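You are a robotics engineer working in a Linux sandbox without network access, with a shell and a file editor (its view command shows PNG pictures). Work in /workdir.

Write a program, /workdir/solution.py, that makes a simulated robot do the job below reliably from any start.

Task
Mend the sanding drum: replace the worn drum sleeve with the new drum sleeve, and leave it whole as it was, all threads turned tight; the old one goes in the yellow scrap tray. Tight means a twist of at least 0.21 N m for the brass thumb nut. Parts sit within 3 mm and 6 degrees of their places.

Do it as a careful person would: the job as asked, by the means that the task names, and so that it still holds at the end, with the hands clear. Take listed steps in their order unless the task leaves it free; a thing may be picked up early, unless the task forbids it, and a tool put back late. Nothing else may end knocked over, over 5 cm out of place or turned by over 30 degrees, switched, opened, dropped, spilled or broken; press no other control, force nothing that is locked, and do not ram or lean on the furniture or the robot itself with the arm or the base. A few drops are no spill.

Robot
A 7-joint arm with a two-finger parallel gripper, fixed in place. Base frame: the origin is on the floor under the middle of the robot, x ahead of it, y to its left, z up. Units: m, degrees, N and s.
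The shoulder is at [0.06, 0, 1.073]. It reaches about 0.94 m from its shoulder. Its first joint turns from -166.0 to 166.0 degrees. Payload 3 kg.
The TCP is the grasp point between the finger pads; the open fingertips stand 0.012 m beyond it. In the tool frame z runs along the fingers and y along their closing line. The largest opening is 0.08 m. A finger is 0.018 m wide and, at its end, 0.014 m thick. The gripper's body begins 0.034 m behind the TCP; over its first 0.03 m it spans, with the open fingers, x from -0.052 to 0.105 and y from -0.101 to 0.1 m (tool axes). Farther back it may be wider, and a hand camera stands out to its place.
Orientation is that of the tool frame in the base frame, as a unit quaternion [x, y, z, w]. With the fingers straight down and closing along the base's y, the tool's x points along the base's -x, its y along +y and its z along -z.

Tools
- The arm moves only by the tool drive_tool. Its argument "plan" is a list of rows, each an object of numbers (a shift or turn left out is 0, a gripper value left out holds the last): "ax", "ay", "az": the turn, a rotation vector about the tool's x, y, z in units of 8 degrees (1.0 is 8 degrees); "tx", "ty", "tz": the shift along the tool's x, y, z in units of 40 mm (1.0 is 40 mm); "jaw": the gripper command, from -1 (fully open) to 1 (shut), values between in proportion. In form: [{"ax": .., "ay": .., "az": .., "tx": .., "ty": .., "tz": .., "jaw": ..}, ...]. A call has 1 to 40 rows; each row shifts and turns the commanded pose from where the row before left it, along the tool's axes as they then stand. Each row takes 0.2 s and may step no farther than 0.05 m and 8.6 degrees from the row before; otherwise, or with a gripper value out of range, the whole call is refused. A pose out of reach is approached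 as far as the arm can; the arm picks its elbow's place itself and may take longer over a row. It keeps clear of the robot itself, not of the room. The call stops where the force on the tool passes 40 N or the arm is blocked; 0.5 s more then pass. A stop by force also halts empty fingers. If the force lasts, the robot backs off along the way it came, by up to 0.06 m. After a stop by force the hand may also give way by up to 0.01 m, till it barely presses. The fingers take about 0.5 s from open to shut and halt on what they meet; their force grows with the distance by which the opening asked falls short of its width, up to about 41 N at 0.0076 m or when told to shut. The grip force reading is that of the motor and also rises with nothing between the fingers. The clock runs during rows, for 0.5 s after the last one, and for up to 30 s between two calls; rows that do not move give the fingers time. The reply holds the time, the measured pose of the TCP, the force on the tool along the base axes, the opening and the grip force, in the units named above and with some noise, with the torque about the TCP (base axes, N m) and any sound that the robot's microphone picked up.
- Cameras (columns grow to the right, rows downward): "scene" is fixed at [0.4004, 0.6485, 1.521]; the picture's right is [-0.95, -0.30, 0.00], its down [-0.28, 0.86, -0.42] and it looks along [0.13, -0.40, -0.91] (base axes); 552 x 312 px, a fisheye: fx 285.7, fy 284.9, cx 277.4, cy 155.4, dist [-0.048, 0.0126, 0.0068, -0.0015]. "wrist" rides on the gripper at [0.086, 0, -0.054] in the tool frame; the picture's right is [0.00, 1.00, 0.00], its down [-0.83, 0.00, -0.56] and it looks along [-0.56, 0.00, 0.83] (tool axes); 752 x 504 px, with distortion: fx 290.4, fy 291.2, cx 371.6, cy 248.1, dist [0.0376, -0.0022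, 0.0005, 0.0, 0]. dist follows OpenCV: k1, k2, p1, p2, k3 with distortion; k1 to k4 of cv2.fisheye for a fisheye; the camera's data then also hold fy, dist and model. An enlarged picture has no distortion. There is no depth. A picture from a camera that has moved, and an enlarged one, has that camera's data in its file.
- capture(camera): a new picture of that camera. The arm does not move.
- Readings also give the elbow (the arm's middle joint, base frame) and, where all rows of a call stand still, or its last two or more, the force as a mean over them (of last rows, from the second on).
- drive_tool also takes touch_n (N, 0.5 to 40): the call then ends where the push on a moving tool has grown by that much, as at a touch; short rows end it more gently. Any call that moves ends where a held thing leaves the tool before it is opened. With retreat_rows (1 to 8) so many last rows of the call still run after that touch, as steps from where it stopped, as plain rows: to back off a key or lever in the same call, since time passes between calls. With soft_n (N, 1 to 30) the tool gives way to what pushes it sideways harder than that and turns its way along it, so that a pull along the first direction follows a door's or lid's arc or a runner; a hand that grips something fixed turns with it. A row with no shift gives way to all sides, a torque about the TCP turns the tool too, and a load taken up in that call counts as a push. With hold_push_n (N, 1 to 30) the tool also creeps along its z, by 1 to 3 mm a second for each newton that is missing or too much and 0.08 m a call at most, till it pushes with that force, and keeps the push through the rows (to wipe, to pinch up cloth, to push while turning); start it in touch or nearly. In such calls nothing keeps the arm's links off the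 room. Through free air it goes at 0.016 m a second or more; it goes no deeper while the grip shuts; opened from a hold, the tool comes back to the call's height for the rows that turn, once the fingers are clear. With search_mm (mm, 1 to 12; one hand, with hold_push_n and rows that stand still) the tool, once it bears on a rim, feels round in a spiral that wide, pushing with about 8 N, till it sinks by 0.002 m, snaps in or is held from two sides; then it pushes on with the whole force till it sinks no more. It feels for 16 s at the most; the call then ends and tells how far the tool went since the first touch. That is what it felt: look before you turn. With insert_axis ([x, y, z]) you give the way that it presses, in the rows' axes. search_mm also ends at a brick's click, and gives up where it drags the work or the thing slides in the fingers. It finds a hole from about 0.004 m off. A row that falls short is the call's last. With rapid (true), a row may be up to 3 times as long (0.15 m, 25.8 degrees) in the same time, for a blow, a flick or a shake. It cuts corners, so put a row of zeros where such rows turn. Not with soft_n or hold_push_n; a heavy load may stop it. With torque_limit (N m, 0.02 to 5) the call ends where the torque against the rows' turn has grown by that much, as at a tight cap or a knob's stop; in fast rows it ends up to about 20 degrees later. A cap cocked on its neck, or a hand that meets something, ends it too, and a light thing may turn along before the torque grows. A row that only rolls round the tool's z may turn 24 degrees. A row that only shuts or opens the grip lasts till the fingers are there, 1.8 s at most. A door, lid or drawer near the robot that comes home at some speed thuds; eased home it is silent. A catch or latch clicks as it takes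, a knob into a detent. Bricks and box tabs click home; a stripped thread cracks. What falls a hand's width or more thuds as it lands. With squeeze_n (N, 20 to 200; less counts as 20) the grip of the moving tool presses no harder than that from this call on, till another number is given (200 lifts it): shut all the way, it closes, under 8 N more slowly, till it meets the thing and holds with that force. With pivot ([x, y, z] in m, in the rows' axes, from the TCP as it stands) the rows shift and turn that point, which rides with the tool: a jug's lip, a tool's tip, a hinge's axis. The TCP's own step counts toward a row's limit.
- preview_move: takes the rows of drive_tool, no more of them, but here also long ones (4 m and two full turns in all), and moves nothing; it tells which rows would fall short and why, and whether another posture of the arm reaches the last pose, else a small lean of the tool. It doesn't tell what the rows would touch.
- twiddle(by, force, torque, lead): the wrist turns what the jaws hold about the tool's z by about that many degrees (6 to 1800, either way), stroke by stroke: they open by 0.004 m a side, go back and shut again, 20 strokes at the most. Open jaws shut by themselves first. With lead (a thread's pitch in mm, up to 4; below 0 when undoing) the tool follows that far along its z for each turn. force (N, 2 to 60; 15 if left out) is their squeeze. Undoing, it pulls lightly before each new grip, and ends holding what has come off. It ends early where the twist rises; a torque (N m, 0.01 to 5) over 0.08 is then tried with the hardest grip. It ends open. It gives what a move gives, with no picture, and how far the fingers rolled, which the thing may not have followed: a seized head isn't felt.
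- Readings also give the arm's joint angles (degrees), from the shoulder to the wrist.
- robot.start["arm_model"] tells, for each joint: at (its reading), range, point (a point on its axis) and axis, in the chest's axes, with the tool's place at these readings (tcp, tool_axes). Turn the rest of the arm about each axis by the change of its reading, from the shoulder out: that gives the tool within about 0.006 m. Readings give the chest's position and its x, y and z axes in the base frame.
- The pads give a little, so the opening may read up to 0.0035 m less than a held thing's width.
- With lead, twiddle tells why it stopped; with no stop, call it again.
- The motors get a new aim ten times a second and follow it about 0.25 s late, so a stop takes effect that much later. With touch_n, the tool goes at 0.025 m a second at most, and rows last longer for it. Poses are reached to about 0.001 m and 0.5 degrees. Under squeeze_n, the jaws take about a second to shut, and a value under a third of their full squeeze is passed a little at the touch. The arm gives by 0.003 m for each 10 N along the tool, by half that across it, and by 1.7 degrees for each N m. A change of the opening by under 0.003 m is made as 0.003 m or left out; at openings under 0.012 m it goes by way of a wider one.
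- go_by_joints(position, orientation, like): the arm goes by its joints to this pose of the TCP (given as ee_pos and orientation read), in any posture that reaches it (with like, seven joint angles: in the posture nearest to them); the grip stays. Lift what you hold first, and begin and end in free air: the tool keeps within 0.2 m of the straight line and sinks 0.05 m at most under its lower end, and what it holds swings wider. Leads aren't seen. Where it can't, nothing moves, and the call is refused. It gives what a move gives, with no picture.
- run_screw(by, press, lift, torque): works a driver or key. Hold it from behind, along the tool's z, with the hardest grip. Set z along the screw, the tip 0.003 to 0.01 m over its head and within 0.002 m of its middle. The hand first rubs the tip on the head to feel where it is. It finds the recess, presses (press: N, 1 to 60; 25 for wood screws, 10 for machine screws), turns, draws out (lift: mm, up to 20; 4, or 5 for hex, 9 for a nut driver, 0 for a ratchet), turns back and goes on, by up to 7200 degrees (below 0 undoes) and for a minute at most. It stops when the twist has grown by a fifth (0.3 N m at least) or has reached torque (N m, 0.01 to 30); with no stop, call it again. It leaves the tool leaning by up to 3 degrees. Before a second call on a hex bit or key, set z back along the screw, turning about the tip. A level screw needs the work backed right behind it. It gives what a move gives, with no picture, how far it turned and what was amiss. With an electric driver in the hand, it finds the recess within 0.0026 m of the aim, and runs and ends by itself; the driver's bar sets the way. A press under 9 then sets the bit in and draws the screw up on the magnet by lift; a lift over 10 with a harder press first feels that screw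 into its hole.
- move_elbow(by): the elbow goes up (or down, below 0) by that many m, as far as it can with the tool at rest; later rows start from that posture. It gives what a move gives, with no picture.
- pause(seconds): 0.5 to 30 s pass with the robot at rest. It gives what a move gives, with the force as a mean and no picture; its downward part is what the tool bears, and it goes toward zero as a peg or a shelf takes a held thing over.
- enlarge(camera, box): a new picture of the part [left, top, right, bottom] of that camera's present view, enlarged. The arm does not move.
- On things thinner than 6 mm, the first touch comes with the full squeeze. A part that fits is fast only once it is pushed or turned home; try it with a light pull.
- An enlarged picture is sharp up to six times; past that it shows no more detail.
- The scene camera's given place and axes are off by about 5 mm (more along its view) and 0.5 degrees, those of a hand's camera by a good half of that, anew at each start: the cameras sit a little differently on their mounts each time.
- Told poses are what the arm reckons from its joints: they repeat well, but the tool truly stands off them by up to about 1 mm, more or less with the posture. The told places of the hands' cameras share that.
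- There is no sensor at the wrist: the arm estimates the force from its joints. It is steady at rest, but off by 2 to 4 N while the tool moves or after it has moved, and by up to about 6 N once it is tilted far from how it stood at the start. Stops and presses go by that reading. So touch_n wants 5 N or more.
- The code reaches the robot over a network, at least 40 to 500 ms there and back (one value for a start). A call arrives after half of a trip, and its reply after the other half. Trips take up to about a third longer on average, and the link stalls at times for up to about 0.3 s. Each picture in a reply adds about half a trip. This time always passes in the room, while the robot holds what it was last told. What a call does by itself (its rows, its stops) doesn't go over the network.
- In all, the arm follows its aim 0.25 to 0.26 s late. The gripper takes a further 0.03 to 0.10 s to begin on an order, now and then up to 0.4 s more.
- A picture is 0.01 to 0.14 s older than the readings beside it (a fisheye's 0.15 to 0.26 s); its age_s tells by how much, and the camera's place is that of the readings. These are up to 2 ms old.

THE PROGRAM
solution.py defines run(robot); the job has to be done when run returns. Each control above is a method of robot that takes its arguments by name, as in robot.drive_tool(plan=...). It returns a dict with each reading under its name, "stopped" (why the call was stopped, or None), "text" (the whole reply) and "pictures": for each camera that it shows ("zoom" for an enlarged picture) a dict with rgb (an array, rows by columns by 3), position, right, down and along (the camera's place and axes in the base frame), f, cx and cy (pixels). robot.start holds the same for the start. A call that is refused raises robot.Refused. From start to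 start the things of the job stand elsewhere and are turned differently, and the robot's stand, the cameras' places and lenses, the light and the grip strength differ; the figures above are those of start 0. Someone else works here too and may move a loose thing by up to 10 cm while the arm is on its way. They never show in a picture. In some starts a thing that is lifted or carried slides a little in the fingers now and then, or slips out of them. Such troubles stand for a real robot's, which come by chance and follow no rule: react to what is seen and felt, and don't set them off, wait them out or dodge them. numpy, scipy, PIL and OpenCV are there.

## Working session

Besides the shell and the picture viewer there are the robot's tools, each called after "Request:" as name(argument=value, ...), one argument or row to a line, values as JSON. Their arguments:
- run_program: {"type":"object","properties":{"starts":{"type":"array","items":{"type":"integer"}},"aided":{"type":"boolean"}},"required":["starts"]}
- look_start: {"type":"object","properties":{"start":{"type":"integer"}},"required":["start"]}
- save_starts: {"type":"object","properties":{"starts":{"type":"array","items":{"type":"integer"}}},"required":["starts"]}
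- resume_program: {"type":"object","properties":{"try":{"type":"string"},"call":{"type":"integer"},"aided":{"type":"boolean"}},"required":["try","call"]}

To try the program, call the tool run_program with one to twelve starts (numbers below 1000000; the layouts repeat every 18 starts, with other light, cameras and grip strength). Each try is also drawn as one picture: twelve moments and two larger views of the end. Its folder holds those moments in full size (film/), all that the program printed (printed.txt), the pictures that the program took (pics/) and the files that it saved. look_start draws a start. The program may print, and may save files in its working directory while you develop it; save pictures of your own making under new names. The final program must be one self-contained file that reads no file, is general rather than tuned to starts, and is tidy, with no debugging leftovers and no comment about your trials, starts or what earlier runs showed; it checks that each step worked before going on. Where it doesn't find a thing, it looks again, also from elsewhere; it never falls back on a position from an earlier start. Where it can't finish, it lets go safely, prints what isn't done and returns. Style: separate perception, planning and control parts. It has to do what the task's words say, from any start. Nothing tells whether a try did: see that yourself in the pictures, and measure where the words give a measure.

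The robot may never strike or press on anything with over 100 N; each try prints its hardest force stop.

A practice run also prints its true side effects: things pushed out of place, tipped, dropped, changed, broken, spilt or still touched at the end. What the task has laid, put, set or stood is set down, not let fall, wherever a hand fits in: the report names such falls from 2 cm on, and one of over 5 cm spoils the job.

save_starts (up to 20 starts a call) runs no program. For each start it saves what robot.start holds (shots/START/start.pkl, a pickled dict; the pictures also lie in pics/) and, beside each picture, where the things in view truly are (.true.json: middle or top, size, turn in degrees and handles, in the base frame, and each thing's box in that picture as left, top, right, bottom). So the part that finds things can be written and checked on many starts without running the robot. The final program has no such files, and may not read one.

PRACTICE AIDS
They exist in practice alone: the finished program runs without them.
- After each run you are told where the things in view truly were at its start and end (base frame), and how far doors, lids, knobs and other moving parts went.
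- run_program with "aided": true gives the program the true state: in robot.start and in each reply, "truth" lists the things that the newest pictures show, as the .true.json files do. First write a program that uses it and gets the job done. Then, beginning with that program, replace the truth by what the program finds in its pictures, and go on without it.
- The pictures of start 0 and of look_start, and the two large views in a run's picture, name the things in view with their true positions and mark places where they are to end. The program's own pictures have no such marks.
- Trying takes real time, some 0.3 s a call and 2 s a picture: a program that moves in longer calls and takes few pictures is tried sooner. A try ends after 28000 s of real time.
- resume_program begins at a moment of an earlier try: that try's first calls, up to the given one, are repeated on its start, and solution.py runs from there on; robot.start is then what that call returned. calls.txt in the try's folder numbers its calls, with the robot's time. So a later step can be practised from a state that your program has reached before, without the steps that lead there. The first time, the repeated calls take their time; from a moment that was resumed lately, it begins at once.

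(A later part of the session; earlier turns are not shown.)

Request:
run_program(
  starts=[11,13,14,16,8,2],
  aided=true,
)

```text
start 11: the program ran to its end; ended at 579 s after 378 calls; force stops 0; side effects: none; picture: runs/023_start11/film.png
truly, at the start (base frame, m): new drum sleeve middle [0.693, 0.414, 0.794], turned 6.0 degrees; clamp washer middle [0.463, 0.562, 0.867], turned -45.0 degrees; brass thumb nut middle [0.463, 0.562, 0.88], turned -45.0 degrees; worn drum sleeve middle [0.463, 0.562, 0.825], turned -45.0 degrees; yellow scrap tray top [0.311, 0.714, 0.761], turned -45.0 degrees; sanding drum middle [0.463, 0.562, 0.821], turned -45.0 degrees; yellow scrap tray middle [0.311, 0.714, 0.774], turned -45.0 degrees
truly, at the end (base frame, m): new drum sleeve middle [0.441, 0.328, 0.777], turned -121.0 degrees; clamp washer middle [0.23, 0.543, 0.744], turned -28.0 degrees; brass thumb nut middle [0.335, 0.436, 0.748], turned 13.0 degrees; worn drum sleeve middle [0.308, 0.691, 0.798], turned 156.0 degrees; yellow scrap tray top [0.311, 0.714, 0.761], turned -45.0 degrees; sanding drum middle [0.463, 0.562, 0.821], turned -45.0 degrees; sanding drum kit board middle [0.463, 0.562, 0.748], turned -45.0 degrees; yellow scrap tray middle [0.311, 0.714, 0.774], turned -45.0 degrees
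find and measure the drum
find the tray and the new sleeve
take the nut off
take the washer off
  DROP washer at row 3 of 5
  trouble: the part has slipped out of the fingers
put the worn sleeve in the scrap tray
  DROP worn sleeve at row 3 of 11
  trouble: the part has slipped out of the fingers
  DROP worn sleeve at row 6 of 8
  trouble: the part has slipped out of the fingers
fit the new sleeve
  DROP new sleeve at row 13 of 18
  trouble: the part has slipped out of the fingers
  trouble: the arm fell short of its goal
  trouble: the arm fell short of its goal
  DROP new sleeve at row 2 of 5
  trouble: the part has slipped out of the fingers
  trouble: the arm fell short of its goal
  trouble: the arm fell short of its goal
  trouble: the arm fell short of its goal
Not done: fit the new sleeve; fit the washer; screw the nut on tight; check the result.
calls 378 pics 67 clock 578.6

start 13: the program ran to its end; ended at 672 s after 382 calls; force stops 0; side effects: drum worn was dropped, not set down; picture: runs/023_start13/film.png
truly, at the start (base frame, m): new drum sleeve middle [0.656, -0.033, 0.794], turned -175.0 degrees; clamp washer middle [0.675, 0.07, 0.867], turned -90.0 degrees; brass thumb nut middle [0.675, 0.07, 0.88], turned -90.0 degrees; worn drum sleeve middle [0.675, 0.07, 0.825], turned -90.0 degrees; yellow scrap tray top [0.675, 0.285, 0.761], turned -90.0 degrees
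truly, at the end (base frame, m): new drum sleeve middle [0.675, 0.07, 0.825], turned 162.0 degrees; clamp washer middle [0.676, 0.069, 0.867], turned -100.0 degrees; brass thumb nut middle [0.675, 0.07, 0.88], turned 131.0 degrees; worn drum sleeve middle [0.679, 0.287, 0.798], turned -72.0 degrees; yellow scrap tray top [0.675, 0.285, 0.761], turned -90.0 degrees; sanding drum middle [0.675, 0.07, 0.821], turned -90.0 degrees; sanding drum kit board middle [0.675, 0.07, 0.748], turned -90.0 degrees; yellow scrap tray middle [0.675, 0.285, 0.774], turned -90.0 degrees
find and measure the drum
find the tray and the new sleeve
take the nut off
take the washer off
  DROP washer at row 9 of 12
  trouble: the part has slipped out of the fingers
put the worn sleeve in the scrap tray
  DROP worn sleeve at row 2 of 9
  trouble: the part has slipped out of the fingers
fit the new sleeve
fit the washer
  trouble: the part has slipped out of the fingers
screw the nut on tight
check the result
Done: the new sleeve is on, the nut is tight and the worn sleeve is in the scrap tray.
calls 382 pics 86 clock 671.4

start 14: the program ran to its end; ended at 1634 s after 624 calls; force stops 0; side effects: drum worn was dropped, not set down; picture: runs/023_start14/film.png
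truly, at the start (base frame, m): new drum sleeve middle [0.562, 0.358, 0.794], turned 77.0 degrees; clamp washer middle [0.463, 0.491, 0.867], turned -45.0 degrees; brass thumb nut middle [0.463, 0.491, 0.88], turned -45.0 degrees; worn drum sleeve middle [0.463, 0.491, 0.825], turned -45.0 degrees; yellow scrap tray top [0.311, 0.643, 0.761], turned -45.0 degrees; yellow scrap tray middle [0.311, 0.643, 0.774], turned -45.0 degrees
truly, at the end (base frame, m): new drum sleeve middle [0.562, 0.358, 0.794], turned 77.0 degrees; clamp washer middle [0.443, 0.258, 0.744], turned -62.0 degrees; brass thumb nut middle [0.337, 0.364, 0.748], turned 16.0 degrees; worn drum sleeve middle [0.398, 0.572, 0.8], turned -23.0 degrees; yellow scrap tray top [0.311, 0.643, 0.761], turned -45.0 degrees
find and measure the drum
find the tray and the new sleeve
take the nut off
take the washer off
  DROP washer at row 4 of 6
  trouble: the part has slipped out of the fingers
put the worn sleeve in the scrap tray
  DROP worn sleeve at row 3 of 12
  trouble: the part has slipped out of the fingers
  trouble: the arm fell short of its goal
  trouble: the arm fell short of its goal
  trouble: the arm fell short of its goal
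  trouble: the arm fell short of its goal
  trouble: the worn sleeve is not to be seen
Not done: put the worn sleeve in the scrap tray; fit the new sleeve; fit the washer; screw the nut on tight; check the result.
calls 624 pics 260 clock 1634.4

start 16: the program ran to its end; ended at 557 s after 421 calls; force stops 0; side effects: drum worn was dropped, not set down; picture: runs/023_start16/film.png
truly, at the start (base frame, m): new drum sleeve middle [0.584, 0.417, 0.794], turned -115.0 degrees; clamp washer middle [0.393, 0.562, 0.867], turned -45.0 degrees; brass thumb nut middle [0.393, 0.562, 0.88], turned -45.0 degrees; worn drum sleeve middle [0.393, 0.562, 0.825], turned -45.0 degrees; yellow scrap tray top [0.241, 0.714, 0.761], turned -45.0 degrees
truly, at the end (base frame, m): new drum sleeve middle [0.393, 0.562, 0.825], turned -95.0 degrees; clamp washer middle [0.393, 0.562, 0.867], turned -22.0 degrees; brass thumb nut middle [0.393, 0.562, 0.88], turned -27.0 degrees; worn drum sleeve middle [0.242, 0.714, 0.798], turned -27.0 degrees; yellow scrap tray top [0.241, 0.714, 0.761], turned -45.0 degrees; sanding drum middle [0.393, 0.562, 0.821], turned -45.0 degrees; sanding drum kit board middle [0.393, 0.562, 0.748], turned -45.0 degrees; yellow scrap tray middle [0.241, 0.714, 0.774], turned -45.0 degrees
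find and measure the drum
find the tray and the new sleeve
take the nut off
  trouble: the part has slipped out of the fingers
take the washer off
  DROP washer at row 4 of 17
  trouble: the part has slipped out of the fingers
  DROP washer at row 1 of 6
  trouble: the part has slipped out of the fingers
put the worn sleeve in the scrap tray
  DROP worn sleeve at row 5 of 9
  trouble: the part has slipped out of the fingers
fit the new sleeve
fit the washer
screw the nut on tight
  trouble: the fingers did not shut on the nut
check the result
Done: the new sleeve is on, the nut is tight and the worn sleeve is in the scrap tray.
calls 421 pics 95 clock 557.4

start 8: the program ran to its end; ended at 355 s after 380 calls; force stops 0; side effects: drum worn was dropped, not set down; picture: runs/023_start8/film.png
truly, at the start (base frame, m): new drum sleeve middle [0.586, -0.033, 0.794], turned -88.0 degrees; clamp washer middle [0.625, 0.07, 0.867], turned -90.0 degrees; brass thumb nut middle [0.625, 0.07, 0.88], turned -90.0 degrees; worn drum sleeve middle [0.625, 0.07, 0.825], turned -90.0 degrees; yellow scrap tray top [0.625, 0.285, 0.761], turned -90.0 degrees; yellow scrap tray middle [0.625, 0.285, 0.774], turned -90.0 degrees; sanding drum middle [0.625, 0.07, 0.821], turned -90.0 degrees; sanding drum kit board middle [0.625, 0.07, 0.748], turned -90.0 degrees
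truly, at the end (base frame, m): new drum sleeve middle [0.586, -0.033, 0.794], turned -88.0 degrees; clamp washer middle [0.444, -0.079, 0.744], turned -109.0 degrees; brass thumb nut middle [0.446, 0.07, 0.748], turned -29.0 degrees; worn drum sleeve middle [0.443, 0.228, 0.767], turned -60.0 degrees; yellow scrap tray top [0.625, 0.285, 0.761], turned -90.0 degrees; yellow scrap tray middle [0.625, 0.285, 0.774], turned -90.0 degrees; sanding drum middle [0.625, 0.07, 0.821], turned -90.0 degrees; sanding drum kit board middle [0.625, 0.07, 0.748], turned -90.0 degrees
find and measure the drum
find the tray and the new sleeve
take the nut off
take the washer off
  DROP washer at row 3 of 5
  trouble: the part has slipped out of the fingers
put the worn sleeve in the scrap tray
  DROP worn sleeve at row 3 of 12
  trouble: the part has slipped out of the fingers
  trouble: no free spot is in reach
  trouble: no free spot is in reach
  trouble: the arm fell short of its goal
  trouble: no free spot is in reach
  trouble: the arm fell short of its goal
  trouble: no free spot is in reach
  trouble: the arm fell short of its goal
  trouble: no free spot is in reach
  DROP worn sleeve at row 5 of 7
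  trouble: the part has slipped out of the fingers
Not done: put the worn sleeve in the scrap tray; fit the new sleeve; fit the washer; screw the nut on tight; check the result.
calls 380 pics 46 clock 354.6

start 2: the program ran to its end; ended at 323 s after 214 calls; force stops 0; side effects: drum worn was dropped, not set down; picture: runs/023_start2/film.png
truly, at the start (base frame, m): new drum sleeve middle [0.606, 0.52, 0.794], turned -104.0 degrees; clamp washer middle [0.392, 0.633, 0.867], turned -45.0 degrees; brass thumb nut middle [0.392, 0.633, 0.88], turned -45.0 degrees; worn drum sleeve middle [0.392, 0.633, 0.825], turned -45.0 degrees; yellow scrap tray top [0.24, 0.785, 0.761], turned -45.0 degrees
truly, at the end (base frame, m): new drum sleeve middle [0.606, 0.52, 0.794], turned -104.0 degrees; clamp washer middle [0.158, 0.614, 0.744], turned -26.0 degrees; brass thumb nut middle [0.265, 0.506, 0.748], turned -169.0 degrees; worn drum sleeve middle [0.369, 0.774, 0.784], turned -18.0 degrees; yellow scrap tray top [0.241, 0.786, 0.761], turned -45.0 degrees; sanding drum middle [0.392, 0.634, 0.821], turned -45.0 degrees; yellow scrap tray middle [0.241, 0.786, 0.774], turned -45.0 degrees; sanding drum kit board middle [0.392, 0.633, 0.748], turned -45.0 degrees; sanding drum leaflet middle [0.52, 0.855, 0.873], turned -44.0 degrees
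find and measure the drum
find the tray and the new sleeve
take the nut off
take the washer off
  DROP washer at row 4 of 6
  trouble: the part has slipped out of the fingers
put the worn sleeve in the scrap tray
  DROP worn sleeve at row 3 of 11
  trouble: the part has slipped out of the fingers
  trouble: the fingers met something at the worn sleeve
  trouble: the fingers met something at the worn sleeve
  trouble: the fingers met something at the worn sleeve
  trouble: the fingers met something at the worn sleeve
  trouble: the fingers met something at the worn sleeve
Not done: put the worn sleeve in the scrap tray; fit the new sleeve; fit the washer; screw the nut on tight; check the result.
calls 214 pics 42 clock 322.7
```

```bash
cd /workdir && cat > dev/sl.sh <<'EOF'
#!/bin/bash
# usage: sl.sh run pattern after [nth]
awk -v p="$2" -v n="${4:-1}" '$0 ~ p {c++} c>=n' runs/$1/log.txt | grep -v "enlarge\|None q" | cut -c1-230 | sed 's/Tz.* w / w /; s/ *drive / /; s/ g [0-9]* / /; s/^\[ *\([0-9]*\) *[0-9.]*\]/\1/' | head -$3
EOF
chmod +x dev/sl.sh; dev/sl.sh 023_start8 "DROP worn" 95
```

```text
168 DROP worn sleeve at row 3 of 12
169 n=5  jaw=-0.85 -> [0.6352 0.1622 0.9814] yaw 14.9 lean -0.2 F[-1.0 0.2 -1.6]  w 0.0745 j7 -4  
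169 < scrap raised Trouble: the part has slipped out of the fingers
169 > let_go 
170 n=1   -> [0.6351 0.1622 0.9813] yaw 14.9 lean -0.2 F[-1.0 0.0 -1.3]  w 0.0745 j7 -4  
170 > scrap 
170 > search worn sleeve
171 n=5   -> [0.5581 0.1409 0.9971] yaw 15.9 lean 0.1 F[0.0 0.1 -1.7]  w 0.0745 j7 0  
172   capture pic#34 
172 > see_base 
172     fit BASE [0.6272 0.0700 0.7574] yaw -179.8 tilt 0.0 q 0.71 err_mm [2.2 0.0 0.9] true yaw -90.0 tilt 0 (0.1s)
172 < see_base = True
172     fit SLEEVE [0.8316 0.0467 0.7541] yaw 0.6 tilt 11.8 q 0.64 err_mm [203.1 -106.5 -3.7] true yaw 47.0 tilt 109 (0.0s)
172     fit SLEEVE [0.4987 -0.1065 0.7496] yaw 0.4 tilt 7.1 q 0.61 err_mm [-91.8 -72.8 -7.7] true yaw -88.0 tilt 0 (0.0s)
172 > confirm worn sleeve 
173 n=10   -> [0.8336 0.0499 0.9366] yaw -31.4 lean -0.3 F[-2.3 1.7 -0.8]  w 0.0745 j7 26  
175 n=12   -> [0.8334 0.0497 0.9369] yaw 38.9 lean -0.0 F[-0.3 0.3 -1.3]  w 0.0745 j7 -41  
176 < confirm = False
176 > confirm worn sleeve 
177 n=14   -> [0.4944 -0.1059 0.9365] yaw -48.7 lean -0.0 F[-0.5 1.2 -1.4]  w 0.0745 j7 40  
179 n=12   -> [0.4952 -0.1061 0.9365] yaw 21.4 lean -0.1 F[0.0 0.9 -1.5]  w 0.0745 j7 -30  
180 < confirm = False
180     fit SLEEVE [0.8363 0.0525 0.7715] yaw 89.7 tilt 87.3 q 0.83 err_mm [201.5 -67.5 -20.8] true yaw 47.0 tilt 109 (0.0s)
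180     fit SLEEVE [0.6362 0.0539 0.7968] yaw 83.1 tilt 101.3 q 0.80 err_mm [54.6 122.9 -4.5] true yaw -88.0 tilt 0 (0.0s)
180     fit SLEEVE [0.6397 0.1256 0.7887] yaw 84.0 tilt 102.4 q 0.61 err_mm [8.6 4.5 -13.2] true yaw 47.0 tilt 109 (0.0s)
180 > confirm worn sleeve 
181 n=12   -> [0.8264 0.0884 0.9364] yaw -28.2 lean -0.1 F[-0.5 0.4 -1.2]  w 0.0745 j7 23  
183 n=12   -> [0.8267 0.0882 0.9366] yaw 41.8 lean -0.1 F[-1.2 1.7 -1.3]  w 0.0745 j7 -44  
184 < confirm = False
184 > confirm worn sleeve 
185 n=20   -> [0.6436 0.1613 0.9367] yaw -84.5 lean -0.2 F[0.0 1.0 -0.7]  w 0.0745 j7 79  
187 n=12   -> [0.6444 0.1611 0.9368] yaw -14.5 lean 0.2 F[0.0 1.2 -0.8]  w 0.0745 j7 15  
188     fit SLEEVE [0.6304 0.1220 0.8062] yaw 82.4 tilt 108.8 q 1.00 err_mm [0.3 -0.3 0.3] true yaw 47.0 tilt 109 (0.6s)
188     fit SLEEVE [0.6310 0.1218 0.8064] yaw 82.4 tilt 108.8 q 0.95 err_mm [0.9 -0.5 0.5] true yaw 47.0 tilt 109 (0.2s)
188 < confirm = True
188 > take worn sleeve 0
188 > pick worn sleeve 0
188 > approach worn sleeve 0
189 n=1  jaw=-0.75 -> [0.6443 0.1610 0.9368] yaw -14.6 lean 0.2 F[-0.1 1.1 -0.8]  w 0.0705 j7 15  
189 > choose_grip worn sleeve 0
190   preview every row is in reach
191 n=15   -> [0.6410 0.1866 0.9294] yaw 82.1 lean -19.7 F[-0.9 0.2 -0.4]  w 0.0705 j7 -59  
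192 n=13 {'touch_n': 8}  -> [0.6407 0.1864 0.8669] yaw 81.9 lean -19.8 F[-0.7 -0.9 -0.8]  w 0.0705 j7 -59  
192 > see worn sleeve
193     fit SLEEVE [0.6403 0.1919 0.7823] yaw 82.4 tilt 71.0 q 0.95 err_mm [0.4 0.3 0.4] true yaw 47.0 tilt 109 (0.2s)
193 < see = True
194 n=1   -> [0.6407 0.1863 0.8672] yaw 81.9 lean -19.8 F[-0.6 -0.8 -0.9]  w 0.0705 j7 -59  
195 n=16 {'touch_n': 6}  -> [0.6410 0.1871 0.7890] yaw 81.8 lean -19.7 F[-1.3 -0.5 -0.2]  w 0.0705 j7 -59  
196 n=1   -> [0.6406 0.1873 0.7854] yaw 81.9 lean -19.8 F[-2.0 -0.5 -0.7]  w 0.0705 j7 -59  
197 n=1   -> [0.6399 0.1872 0.7857] yaw 82.0 lean -19.8 F[-2.0 -0.3 -1.1]  w 0.0705 j7 -59  
198 n=1   -> [0.6397 0.1873 0.7843] yaw 81.9 lean -19.8 F[-1.8 -0.5 -0.8]  w 0.0705 j7 -59  
199 n=1 {'squeeze_n': 20} jaw=1.00 -> [0.6398 0.1871 0.7842] yaw 82.0 lean -20.2 F[-0.8 -0.9 -1.5]  w 0.0526 j7 -59  
199 > lift worn sleeve 
200 n=3 {'touch_n': 8}  -> [0.6397 0.1872 0.7962] yaw 82.0 lean -20.2 F[-0.5 -1.0 -1.9]  w 0.0526 j7 -59  
200 > park 
201   preview every row is in reach
201 > set_down  29.77 1
202 n=19   -> [0.4730 0.2360 0.7932] yaw 29.9 lean -1.4 F[0.1 0.4 -0.5]  w 0.0526 j7 -18  
203     fit SLEEVE [0.4132 0.2020 0.7923] yaw 29.6 tilt 90.1 q 0.84 err_mm [0.4 0.3 -0.8] true yaw -60.0 tilt 90 (2.9s)
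204 n=1   -> [0.4732 0.2366 0.7870] yaw 30.1 lean -1.4 F[0.1 -0.7 -0.2]  w 0.0526 j7 -18  
205 n=12 {'touch_n': 5}  -> [0.4742 0.2364 0.7667] yaw 30.0 lean -1.4 F[-0.8 0.7 -2.1]  w 0.0526 j7 -20 STOP row 10: the force on the tool changed by as much  
206 n=5 {'touch_n': 5}  -> [0.4740 0.2364 0.7667] yaw 30.0 lean -1.3 F[-0.5 0.8 -1.8]  w 0.0526 j7 -20 STOP row 2: the force on the tool changed by as much a 
207 n=1  jaw=-0.75 -> [0.4740 0.2365 0.7668] yaw 30.0 lean -1.2 F[-0.6 0.9 -1.5]  w 0.0707 j7 -20  
208 n=4   -> [0.4737 0.2364 0.8265] yaw 30.0 lean -1.2 F[-0.4 -0.5 -1.0]  w 0.0707 j7 -13  
208 > see worn sleeve
209     fit SLEEVE [0.4099 0.2090 0.7667] yaw 29.6 tilt 90.0 q 0.91 err_mm [0.1 0.3 -0.3] true yaw -60.0 tilt 90 (0.3s)
209 < see = True
209 > pick worn sleeve 0
209 > approach worn sleeve 0
209 > choose_grip worn sleeve 0
210   preview every row is in reach
211 n=8   -> [0.4138 0.2111 0.9320] yaw 29.4 lean 35.2 F[-0.2 2.4 -0.5]  w 0.0707 j7 -83  
212 n=21 {'touch_n': 8}  -> [0.4152 0.2126 0.8281] yaw 29.5 lean 35.0 F[-0.5 2.8 0.1]  w 0.0707 j7 -96  
212 > see worn sleeve
213     fit SLEEVE [0.4097 0.2090 0.7670] yaw 29.6 tilt 90.1 q 0.95 err_mm [-0.2 0.3 -0.1] true yaw -60.0 tilt 90 (0.3s)
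213 < see = True
214 n=1   -> [0.4152 0.2125 0.8282] yaw 29.5 lean 35.0 F[-0.6 2.8 0.3]  w 0.0707 j7 -96  
215 n=12 {'touch_n': 6}  -> [0.4144 0.2124 0.7694] yaw 29.5 lean 35.0 F[-0.8 2.4 -0.2]  w 0.0707 j7 -98  
216 n=1   -> [0.4145 0.2125 0.7665] yaw 29.5 lean 35.0 F[-1.1 1.9 -1.2]  w 0.0707 j7 -98  
217 n=1   -> [0.4144 0.2125 0.7666] yaw 29.5 lean 35.0 F[-1.1 1.9 -1.2]  w 0.0707 j7 -98  
218 n=1   -> [0.4144 0.2125 0.7666] yaw 29.5 lean 35.0 F[-1.2 1.9 -1.2]  w 0.0707 j7 -98  
219 n=1 {'squeeze_n': 20} jaw=1.00 -> [0.4144 0.2114 0.7670] yaw 29.5 lean 34.9 F[-0.8 2.6 -1.4]  w 0.0530 j7 -98  
219 > lift worn sleeve 
220 n=3 {'touch_n': 8}  -> [0.4144 0.2117 0.7786] yaw 29.5 lean 34.9 F[-1.2 2.0 -2.2]  w 0.0530 j7 -98  
220 > park 
221   preview would fall short: row 2, 3, 4, 5 (row 2: the arm would meet the robot's body; short by 0.011 m and 0.0 degrees; another posture of the arm reaches the
222   preview would fall short: row 2, 3, 4, 5 (row 2: the arm would meet the robot's body; short by 0.011 m and 0.0 degrees; another posture of the arm reaches the
223   preview would fall short: row 2, 3, 4, 5 (row 2: the arm would meet the robot's body; short by 0.011 m and 0.0 degrees; another posture of the arm reaches the
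224   preview would fall short: row 2, 3, 4, 5 (row 2: the arm would meet the robot's body; short by 0.011 m and 0.0 degrees; another posture of the arm reaches the
225   preview would fall short: row 2, 3, 4, 5 (row 2: the arm would meet the robot's body; short by 0.011 m and 0.0 degrees; another posture of the arm reaches the
226   preview would fall short: row 2, 3, 4, 5, 6 (row 2: the arm would meet the robot's body; short by 0.011 m and 0.0 degrees; another posture of the arm reaches 
227   preview would fall short: row 2, 3, 4, 5 (row 2: the arm would meet the robot's body; short by 0.011 m and 0.0 degrees; another posture of the arm reaches the
228   preview would fall short: row 2, 3, 4, 5, 6 (row 2: the arm would meet the robot's body; short by 0.011 m and 0.0 degrees; another posture of the arm reaches 
229   preview would fall short: row 2, 3, 4 (row 2: the arm would meet the robot's body; short by 0.011 m and 0.0 degrees; another posture of the arm reaches the la
230   preview would fall short: row 2, 3, 4, 5, 6 (row 2: the arm would meet the robot's body; short by 0.011 m and 0.0 degrees; another posture of the arm reaches 
```

```bash
cd /workdir && dev/sl.sh 023_start11 "DROP new" 75
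```

```text
246 DROP new sleeve at row 13 of 18
247 n=15  jaw=-0.85 -> [0.5051 0.5358 0.9854] yaw 50.6 lean 0.2 F[-1.0 0.9 -0.3]  w 0.0739 j7 -25  ['heard: thud']
247 < line_up raised Trouble: the part has slipped out of the fingers
247 < lower_on raised Trouble: the part has slipped out of the fingers
247 < fit_on raised Trouble: the part has slipped out of the fingers
247 > let_go 
248 n=1   -> [0.5054 0.5356 0.9853] yaw 50.6 lean 0.2 F[-0.9 0.8 -0.3]  w 0.0739 j7 -25  
248 > fit_on new sleeve
248 > search new sleeve
249 n=5   -> [0.4544 0.4742 0.9975] yaw 50.2 lean -0.2 F[-1.2 0.4 0.2]  w 0.0739 j7 -28  
250   capture pic#50 
250 > see_base 
250     fit BASE [0.4628 0.5602 0.7581] yaw 44.4 tilt 0.0 q 0.81 err_mm [-0.2 -1.8 1.6] true yaw -45.0 tilt 0 (0.1s)
250 < see_base = True
250     fit SLEEVE [0.5457 0.4086 0.7846] yaw -228.3 tilt 94.7 q 0.93 err_mm [1.2 -1.8 -2.4] true yaw -136.0 tilt 90 (0.0s)
250     fit SLEEVE [0.6447 0.6854 0.7816] yaw -223.9 tilt 87.2 q 0.74 err_mm [98.0 273.0 -0.6] true yaw -136.0 tilt 90 (0.0s)
250 > confirm new sleeve 
251 n=6   -> [0.5214 0.4361 0.9372] yaw 79.8 lean 0.0 F[-1.2 1.4 -0.3]  w 0.0739 j7 -64  
253 n=12   -> [0.5215 0.4365 0.9370] yaw -210.0 lean -0.1 F[-1.7 0.8 0.2]  w 0.0739 j7 -128  
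254     fit SLEEVE [0.5446 0.4108 0.7846] yaw -226.2 tilt 90.0 q 0.95 err_mm [-1.0 -0.5 0.6] true yaw -136.0 tilt 90 (0.2s)
254     fit SLEEVE [0.5448 0.4110 0.7848] yaw -226.2 tilt 90.3 q 0.78 err_mm [-0.8 -0.3 0.6] true yaw -136.0 tilt 90 (1.9s)
254 < confirm = True
254 > take new sleeve
254 > pick new sleeve 0
254 > approach new sleeve 0
255 n=1  jaw=-0.75 -> [0.5215 0.4365 0.9370] yaw -210.1 lean -0.1 F[-1.7 0.9 0.3]  w 0.0700 j7 -128  
255 > choose_grip new sleeve 0
256   preview every row is in reach
257 n=29   -> [0.5418 0.4150 0.9296] yaw -46.5 lean -40.1 F[-0.8 0.5 -0.2]  w 0.0700 j7 42  
258 n=17 {'touch_n': 8}  -> [0.5415 0.4148 0.8456] yaw -46.5 lean -40.1 F[-0.9 0.9 -1.6]  w 0.0700 j7 37  
258 > see new sleeve
259     fit SLEEVE [0.4939 0.4648 0.7846] yaw -226.3 tilt 90.0 q 1.00 err_mm [-0.5 0.0 0.6] true yaw -136.0 tilt 90 (0.2s)
259 < see = True
260 n=1   -> [0.5414 0.4147 0.8456] yaw -46.5 lean -40.1 F[-0.8 1.0 -1.5]  w 0.0700 j7 37  
261 n=12 {'touch_n': 6}  -> [0.5419 0.4156 0.7879] yaw -46.5 lean -40.1 F[-2.3 0.4 -0.7]  w 0.0700 j7 35  
262 n=1   -> [0.5419 0.4154 0.7848] yaw -46.5 lean -40.1 F[-1.0 0.6 0.1]  w 0.0700 j7 35  
263 n=1 {'squeeze_n': 20} jaw=1.00 -> [0.5419 0.4154 0.7850] yaw -46.5 lean -40.1 F[-1.1 0.7 0.2]  w 0.0529 j7 35  
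263 > lift new sleeve 
264 n=3 {'touch_n': 8}  -> [0.5417 0.4151 0.7966] yaw -46.5 lean -40.1 F[-2.1 1.6 -0.7]  w 0.0529 j7 35  
264 > park 
265   preview every row is in reach
265 > set_down  40.92 1
266 n=30   -> [0.4386 0.3303 0.8350] yaw 40.9 lean 50.0 F[-1.6 1.2 1.3]  w 0.0529 j7 102  
267     fit SLEEVE [0.4401 0.3310 0.7663] yaw 41.0 tilt 0.4 q 1.00 err_mm [1.0 1.2 1.3] true yaw -124.0 tilt 1 (0.5s)
268 n=1   -> [0.4391 0.3290 0.8292] yaw 40.7 lean 50.0 F[-1.5 1.0 0.9]  w 0.0529 j7 100  
269 n=12 {'touch_n': 5}  -> [0.4392 0.3288 0.8100] yaw 40.9 lean 50.0 F[-0.3 3.0 0.6]  w 0.0529 j7 93 STOP row 9: the force on the tool changed by as much a 
270 n=5 {'touch_n': 5}  -> [0.4393 0.3285 0.8097] yaw 40.9 lean 50.0 F[0.0 1.5 0.8]  w 0.0529 j7 93 STOP row 2: the force on the tool changed by as much a 
271 n=1  jaw=-0.75 -> [0.4393 0.3285 0.8097] yaw 40.9 lean 50.0 F[0.1 1.9 0.5]  w 0.0700 j7 93  
272 n=3   -> [0.4385 0.3289 0.8495] yaw 40.8 lean 49.9 F[-0.2 1.3 -0.3]  w 0.0700 j7 91  
272 > see new sleeve
273     fit SLEEVE [0.4398 0.3295 0.7410] yaw 40.9 tilt 0.3 q 0.88 err_mm [-0.1 0.4 1.0] true yaw -124.0 tilt 0 (3.1s)
273 < see = True
273 > pick new sleeve 0
273 > approach new sleeve 0
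273 > choose_grip new sleeve 0
274   preview every row is in reach
275 n=10   -> [0.4397 0.3303 0.9626] yaw 41.0 lean -0.4 F[-1.8 1.2 -0.3]  w 0.0700 j7 39  
276 n=23 {'touch_n': 8}  -> [0.4393 0.3303 0.8501] yaw 41.0 lean -0.3 F[-0.8 0.7 -0.3]  w 0.0700 j7 44  
276 > see new sleeve
277     fit SLEEVE [0.4399 0.3290 0.7410] yaw 40.9 tilt 0.0 q 0.99 err_mm [-0.1 -0.0 1.0] true yaw -124.0 tilt 0 (0.2s)
277 < see = True
278 n=1   -> [0.4396 0.3294 0.8501] yaw 41.0 lean -0.2 F[-0.8 0.7 0.1]  w 0.0700 j7 44  
279 n=8 {'touch_n': 6}  -> [0.4394 0.3290 0.8138] yaw 41.0 lean -0.2 F[-1.0 1.3 0.9]  w 0.0700 j7 46  
280 n=1   -> [0.4395 0.3293 0.8107] yaw 41.0 lean -0.2 F[-0.7 1.1 0.5]  w 0.0700 j7 46  
281 n=1   -> [0.4405 0.3289 0.8109] yaw 41.0 lean -0.2 F[-0.4 0.5 0.4]  w 0.0700 j7 46  
282 n=1   -> [0.4393 0.3292 0.8099] yaw 41.0 lean 0.3 F[-0.6 0.3 1.0]  w 0.0700 j7 47  
283 n=1 {'squeeze_n': 20} jaw=1.00 -> [0.4393 0.3291 0.8099] yaw 41.0 lean 0.3 F[-0.4 0.1 1.0]  w 0.0529 j7 47  
283 > lift new sleeve 
284 n=3 {'touch_n': 8}  -> [0.4393 0.3285 0.8220] yaw 41.0 lean 0.3 F[-0.8 0.8 -1.6]  w 0.0529 j7 46  
284 > lower_on 0.031 54.43
284 > line_up 54.43
285 n=18   -> [0.4531 0.4696 0.9848] yaw 49.1 lean 0.4 F[-0.3 1.6 -0.9]  w 0.0529 j7 39  
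285 < line_up raised Trouble: the arm fell short of its goal
285 < lower_on raised Trouble: the arm fell short of its goal
285 < fit_on raised Trouble: the arm fell short of its goal
```

```bash
cd /workdir && ls && wc -l dev/main.py && cat dev/build.sh && cat dev/drop.py && cat dev/wrap.py
```

```text
dev
pics
runs
shots
solution.py
start0
work
1696 dev/main.py
#!/bin/bash
cd /workdir
if [ "$1" = final ]; then cp dev/main.py solution.py; else cat dev/main.py dev/wrap.py > solution.py; fi
python3 -c "import ast;ast.parse(open('solution.py').read())" && python3 -c "import solution" && echo built


# ---------------------------------------------------------------- DEV: deliberate drops
_DROP = {'left': 5, 'job': None, 'rng': None, 'per': {}}
_init0 = Job.__init__
def _init(self, robot):
    _init0(self, robot)
    _DROP['job'] = self
    _DROP['rng'] = np.random.default_rng(int(abs(robot.start['pictures']['wrist']['cx']) * 1e4) + _SEED)
Job.__init__ = _init
_drive0 = Arm.drive
def _drive(self, rows, **options):
    job, rng = _DROP['job'], _DROP['rng']
    part = job.scene.held
    if part and self.holding and _DROP['left'] and len(rows) >= 4 and 'search_mm' not in options and _DROP['per'].get(part.name, 0) < 2:
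        if rng.random() < (0.12 if options else 0.45):
            _DROP['left'] -= 1
            _DROP['per'][part.name] = _DROP['per'].get(part.name, 0) + 1
            k = int(rng.integers(1, min(len(rows), 40) - 1))
            plan = [dict(r) for r in rows[:k + 2]]
            plan[k]['jaw'] = float(max(1 - 2 * (part.width + 0.02) / 0.08, -1))
            _log(f'DROP {part.name} at row {k} of {len(rows)}')
            print(f'  DROP {part.name} at row {k} of {len(rows)}')
            self.reading = self.robot.drive_tool(plan=plan, **options)
            self.aim = self.pose
            self.holding = 0.0
            raise Trouble('the part has slipped out of the fingers')
    return _drive0(self, rows, **options)
Arm.drive = _drive
_SEED = 0


# ---------------------------------------------------------------- DEV WRAPPER
import time as _time, traceback as _tb, functools as _ft
_LOG = []
_FITS = []
import pickle as _pickle
_TRUTH = {}
_NAMES = {'nut': 'brass thumb nut', 'washer': 'clamp washer', 'worn sleeve': 'worn drum sleeve', 'new sleeve': 'new drum sleeve'}
_STATE = {'n': 0, 'pics': 0, 'clock': 0.0}
def _log(s):
    _LOG.append(f"[{_STATE['n']:4d} {_STATE['clock']:7.1f}] {s}")
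def _f(v, k=4):
    return '[' + ' '.join(f'{x:.{k}f}' for x in v) + ']'
def _note_truth(r):
    for t in r.get('truth', []) or []:
        if 'centre' in t:
            _TRUTH[t['name']] = t
class _Proxy:
    def __init__(self, robot):
        self._r = robot
        self.start = robot.start
        self.Refused = robot.Refused
        _note_truth(robot.start)
    def __getattr__(self, name):
        fn = getattr(self._r, name)
        def call(**kw):
            _STATE['n'] += 1
            r = fn(**kw)
            _STATE['clock'] = r.get('clock', _STATE['clock']) or _STATE['clock']
            _note_truth(r)
            if name == 'drive_tool':
                p = Pose(np.array(r['ee_pos']), Rot.from_quat(r['orientation']))
                opts = {k: v for k, v in kw.items() if k != 'plan'}
                jaw = [row['jaw'] for row in kw['plan'] if 'jaw' in row]
                snd = [l for l in r['text'].split('\n') if any(w in l.lower() for w in ('sound', 'heard', 'thud', 'crack', 'click'))]
                _log(f"  drive n={len(kw['plan'])} {opts or ''} {'jaw=%.2f' % jaw[0] if jaw else ''} -> {_f(p.p)} yaw {p.yaw:.1f} lean {lean_of(p):.1f} F{_f(r['wrist_force'],1)} Tz {r['ft_torque'][2]:.2f} w {r['gripper_width']:.4f} g {r['grip_force']:.0f} j7 {r['joint angles'][6]:.0f} {'STOP ' + str(r['stopped'])[11:60] if r['stopped'] else ''} {snd or ''}" + (' TEXT ' + r['text'][:300].replace('\n', ' | ') if 'search_mm' in kw else ''))
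            elif name == 'preview_move':
                _log('  preview ' + r['text'][:150])
            else:
                _STATE['pics'] += 1
                _log(f"  {name} pic#{_STATE['pics']} {kw.get('box', '')}")
            return r
        return call
def _cmp(name, pose):
    t = _TRUTH.get(name)
    if t is None or pose is None:
        return ''
    h = {'sanding drum': 0.129, 'yellow scrap tray': 0.035, 'brass thumb nut': 0.016, 'clamp washer': 0.009}.get(name, 0.074)
    return f" err_mm {_f((pose.apply(h / 2 * UP) - t['centre']) * 1000, 1)} true yaw {t['yaw']} tilt {t['tilt']}"
def _desc(p):
    return 'None' if p is None else f'{_f(p.p)} yaw {p.yaw:.1f} tilt {p.tilt:.1f}'
_fit0 = fit
def fit(view, shape, guesses, free, span, rise=0.0, cover=(), least=0.6):
    t0 = _time.process_time()
    r = _fit0(view, shape, guesses, free, span, rise, cover, least)
    tag = {DRUM: 'DRUM', WHOLE_DRUM: 'WHOLE', CAP: 'CAP', (TRAY,): 'TRAY', NUT.shape: 'NUT', NUT.squeezed_shape: 'NUT', NEW.squeezed_shape: 'SLEEVE', WASHER.shape: 'WASHER', NEW.shape: 'SLEEVE', (BASE,): 'BASE'}.get(shape, '?')
    name = {'DRUM': 'sanding drum', 'WHOLE': 'sanding drum', 'CAP': 'sanding drum', 'BASE': 'sanding drum', 'TRAY': 'yellow scrap tray', 'NUT': 'brass thumb nut', 'WASHER': 'clamp washer'}.get(tag)
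    if tag == 'SLEEVE' and r is not None:
        c = [n for n in ('worn drum sleeve', 'new drum sleeve') if n in _TRUTH]
        name = min(c, key=lambda n: np.linalg.norm(np.array(_TRUTH[n]['centre'][:2]) - r.p[:2]), default=None)
    q = agreement(view, shape, r, cover) if r is not None else 0
    _pk = lambda p: None if p is None else (p.p, p.R.as_quat())
    _sh = lambda s: [tuple(vars(x).values()) for x in s]
    _FITS.append(dict(pic=_STATE['pics'], tag=tag, name=name, camera=_pk(view.camera), tool=_pk(view.tool), opening=view.opening, guesses=[_pk(g) for g in guesses],
                      free=free, span=span, rise=rise, cover=[(_sh(s), _pk(p)) for s, p in cover], result=_pk(r), q=q, truth=dict(_TRUTH)))
    _log(f"    fit {tag} {_desc(r)} q {q:.2f}{_cmp(name, r)} ({_time.process_time()-t0:.1f}s)")
    return r
_solve0 = solve_rig
def solve_rig(rig, sightings, height):
    r = _solve0(rig, sightings, height)
    m = r[0].told_in_tool.inv() * r[0].camera_in_tool
    _log(f"    rig told {_f(r[0].told_in_tool.p)} offset {_f(r[0].offset)} mount {_f(m.p)} {_f(m.R.as_rotvec(degrees=True), 2)} point {_f(r[1])} misfit {r[2]:.5f}")
    return r
def _trace(cls, names):
    for n in names:
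        def make(n, f):
            @_ft.wraps(f)
            def g(self, *a, **k):
                args = ' '.join(x.name if isinstance(x, Part) else (f'{x:.4g}' if isinstance(x, (int, float)) else '') for x in a)
                _log(f'> {n} {args}')
                try:
                    r = f(self, *a, **k)
                except Exception as e:
                    _log(f'< {n} raised {type(e).__name__}: {e}')
                    raise
                if isinstance(r, (bool, float, np.bool_)):
                    _log(f'< {n} = {r}')
                return r
            return g
        if hasattr(cls, n):
            setattr(cls, n, make(n, getattr(cls, n)))
for _c in (Job, Scout, Handler, Fitter):
    _trace(_c, [n for n in vars(_c) if not n.startswith('_') and callable(getattr(_c, n)) and n not in
                ('steps', 'attempt', 'above', 'gap', 'stroke_start', 'vantages', 'scan', 'see_grasp', 'see_drum', 'locate', 'turn', 'press', 'withdraw',
                 'look_from_above', 'release', 'is_parked', 'homeward', 'drum_yaw', 'travel')])
_run0 = run
def run(robot):
    try:
        _run0(_Proxy(robot))
    except BaseException:
        print(_tb.format_exc())
        _LOG.append(_tb.format_exc())
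    finally:
        _pickle.dump(_FITS, open('fits.pkl', 'wb'))
        open('log.txt', 'w').write('\n'.join(_LOG) + '\n')
        print('calls', _STATE['n'], 'pics', _STATE['pics'], 'clock', _STATE['clock'])
```

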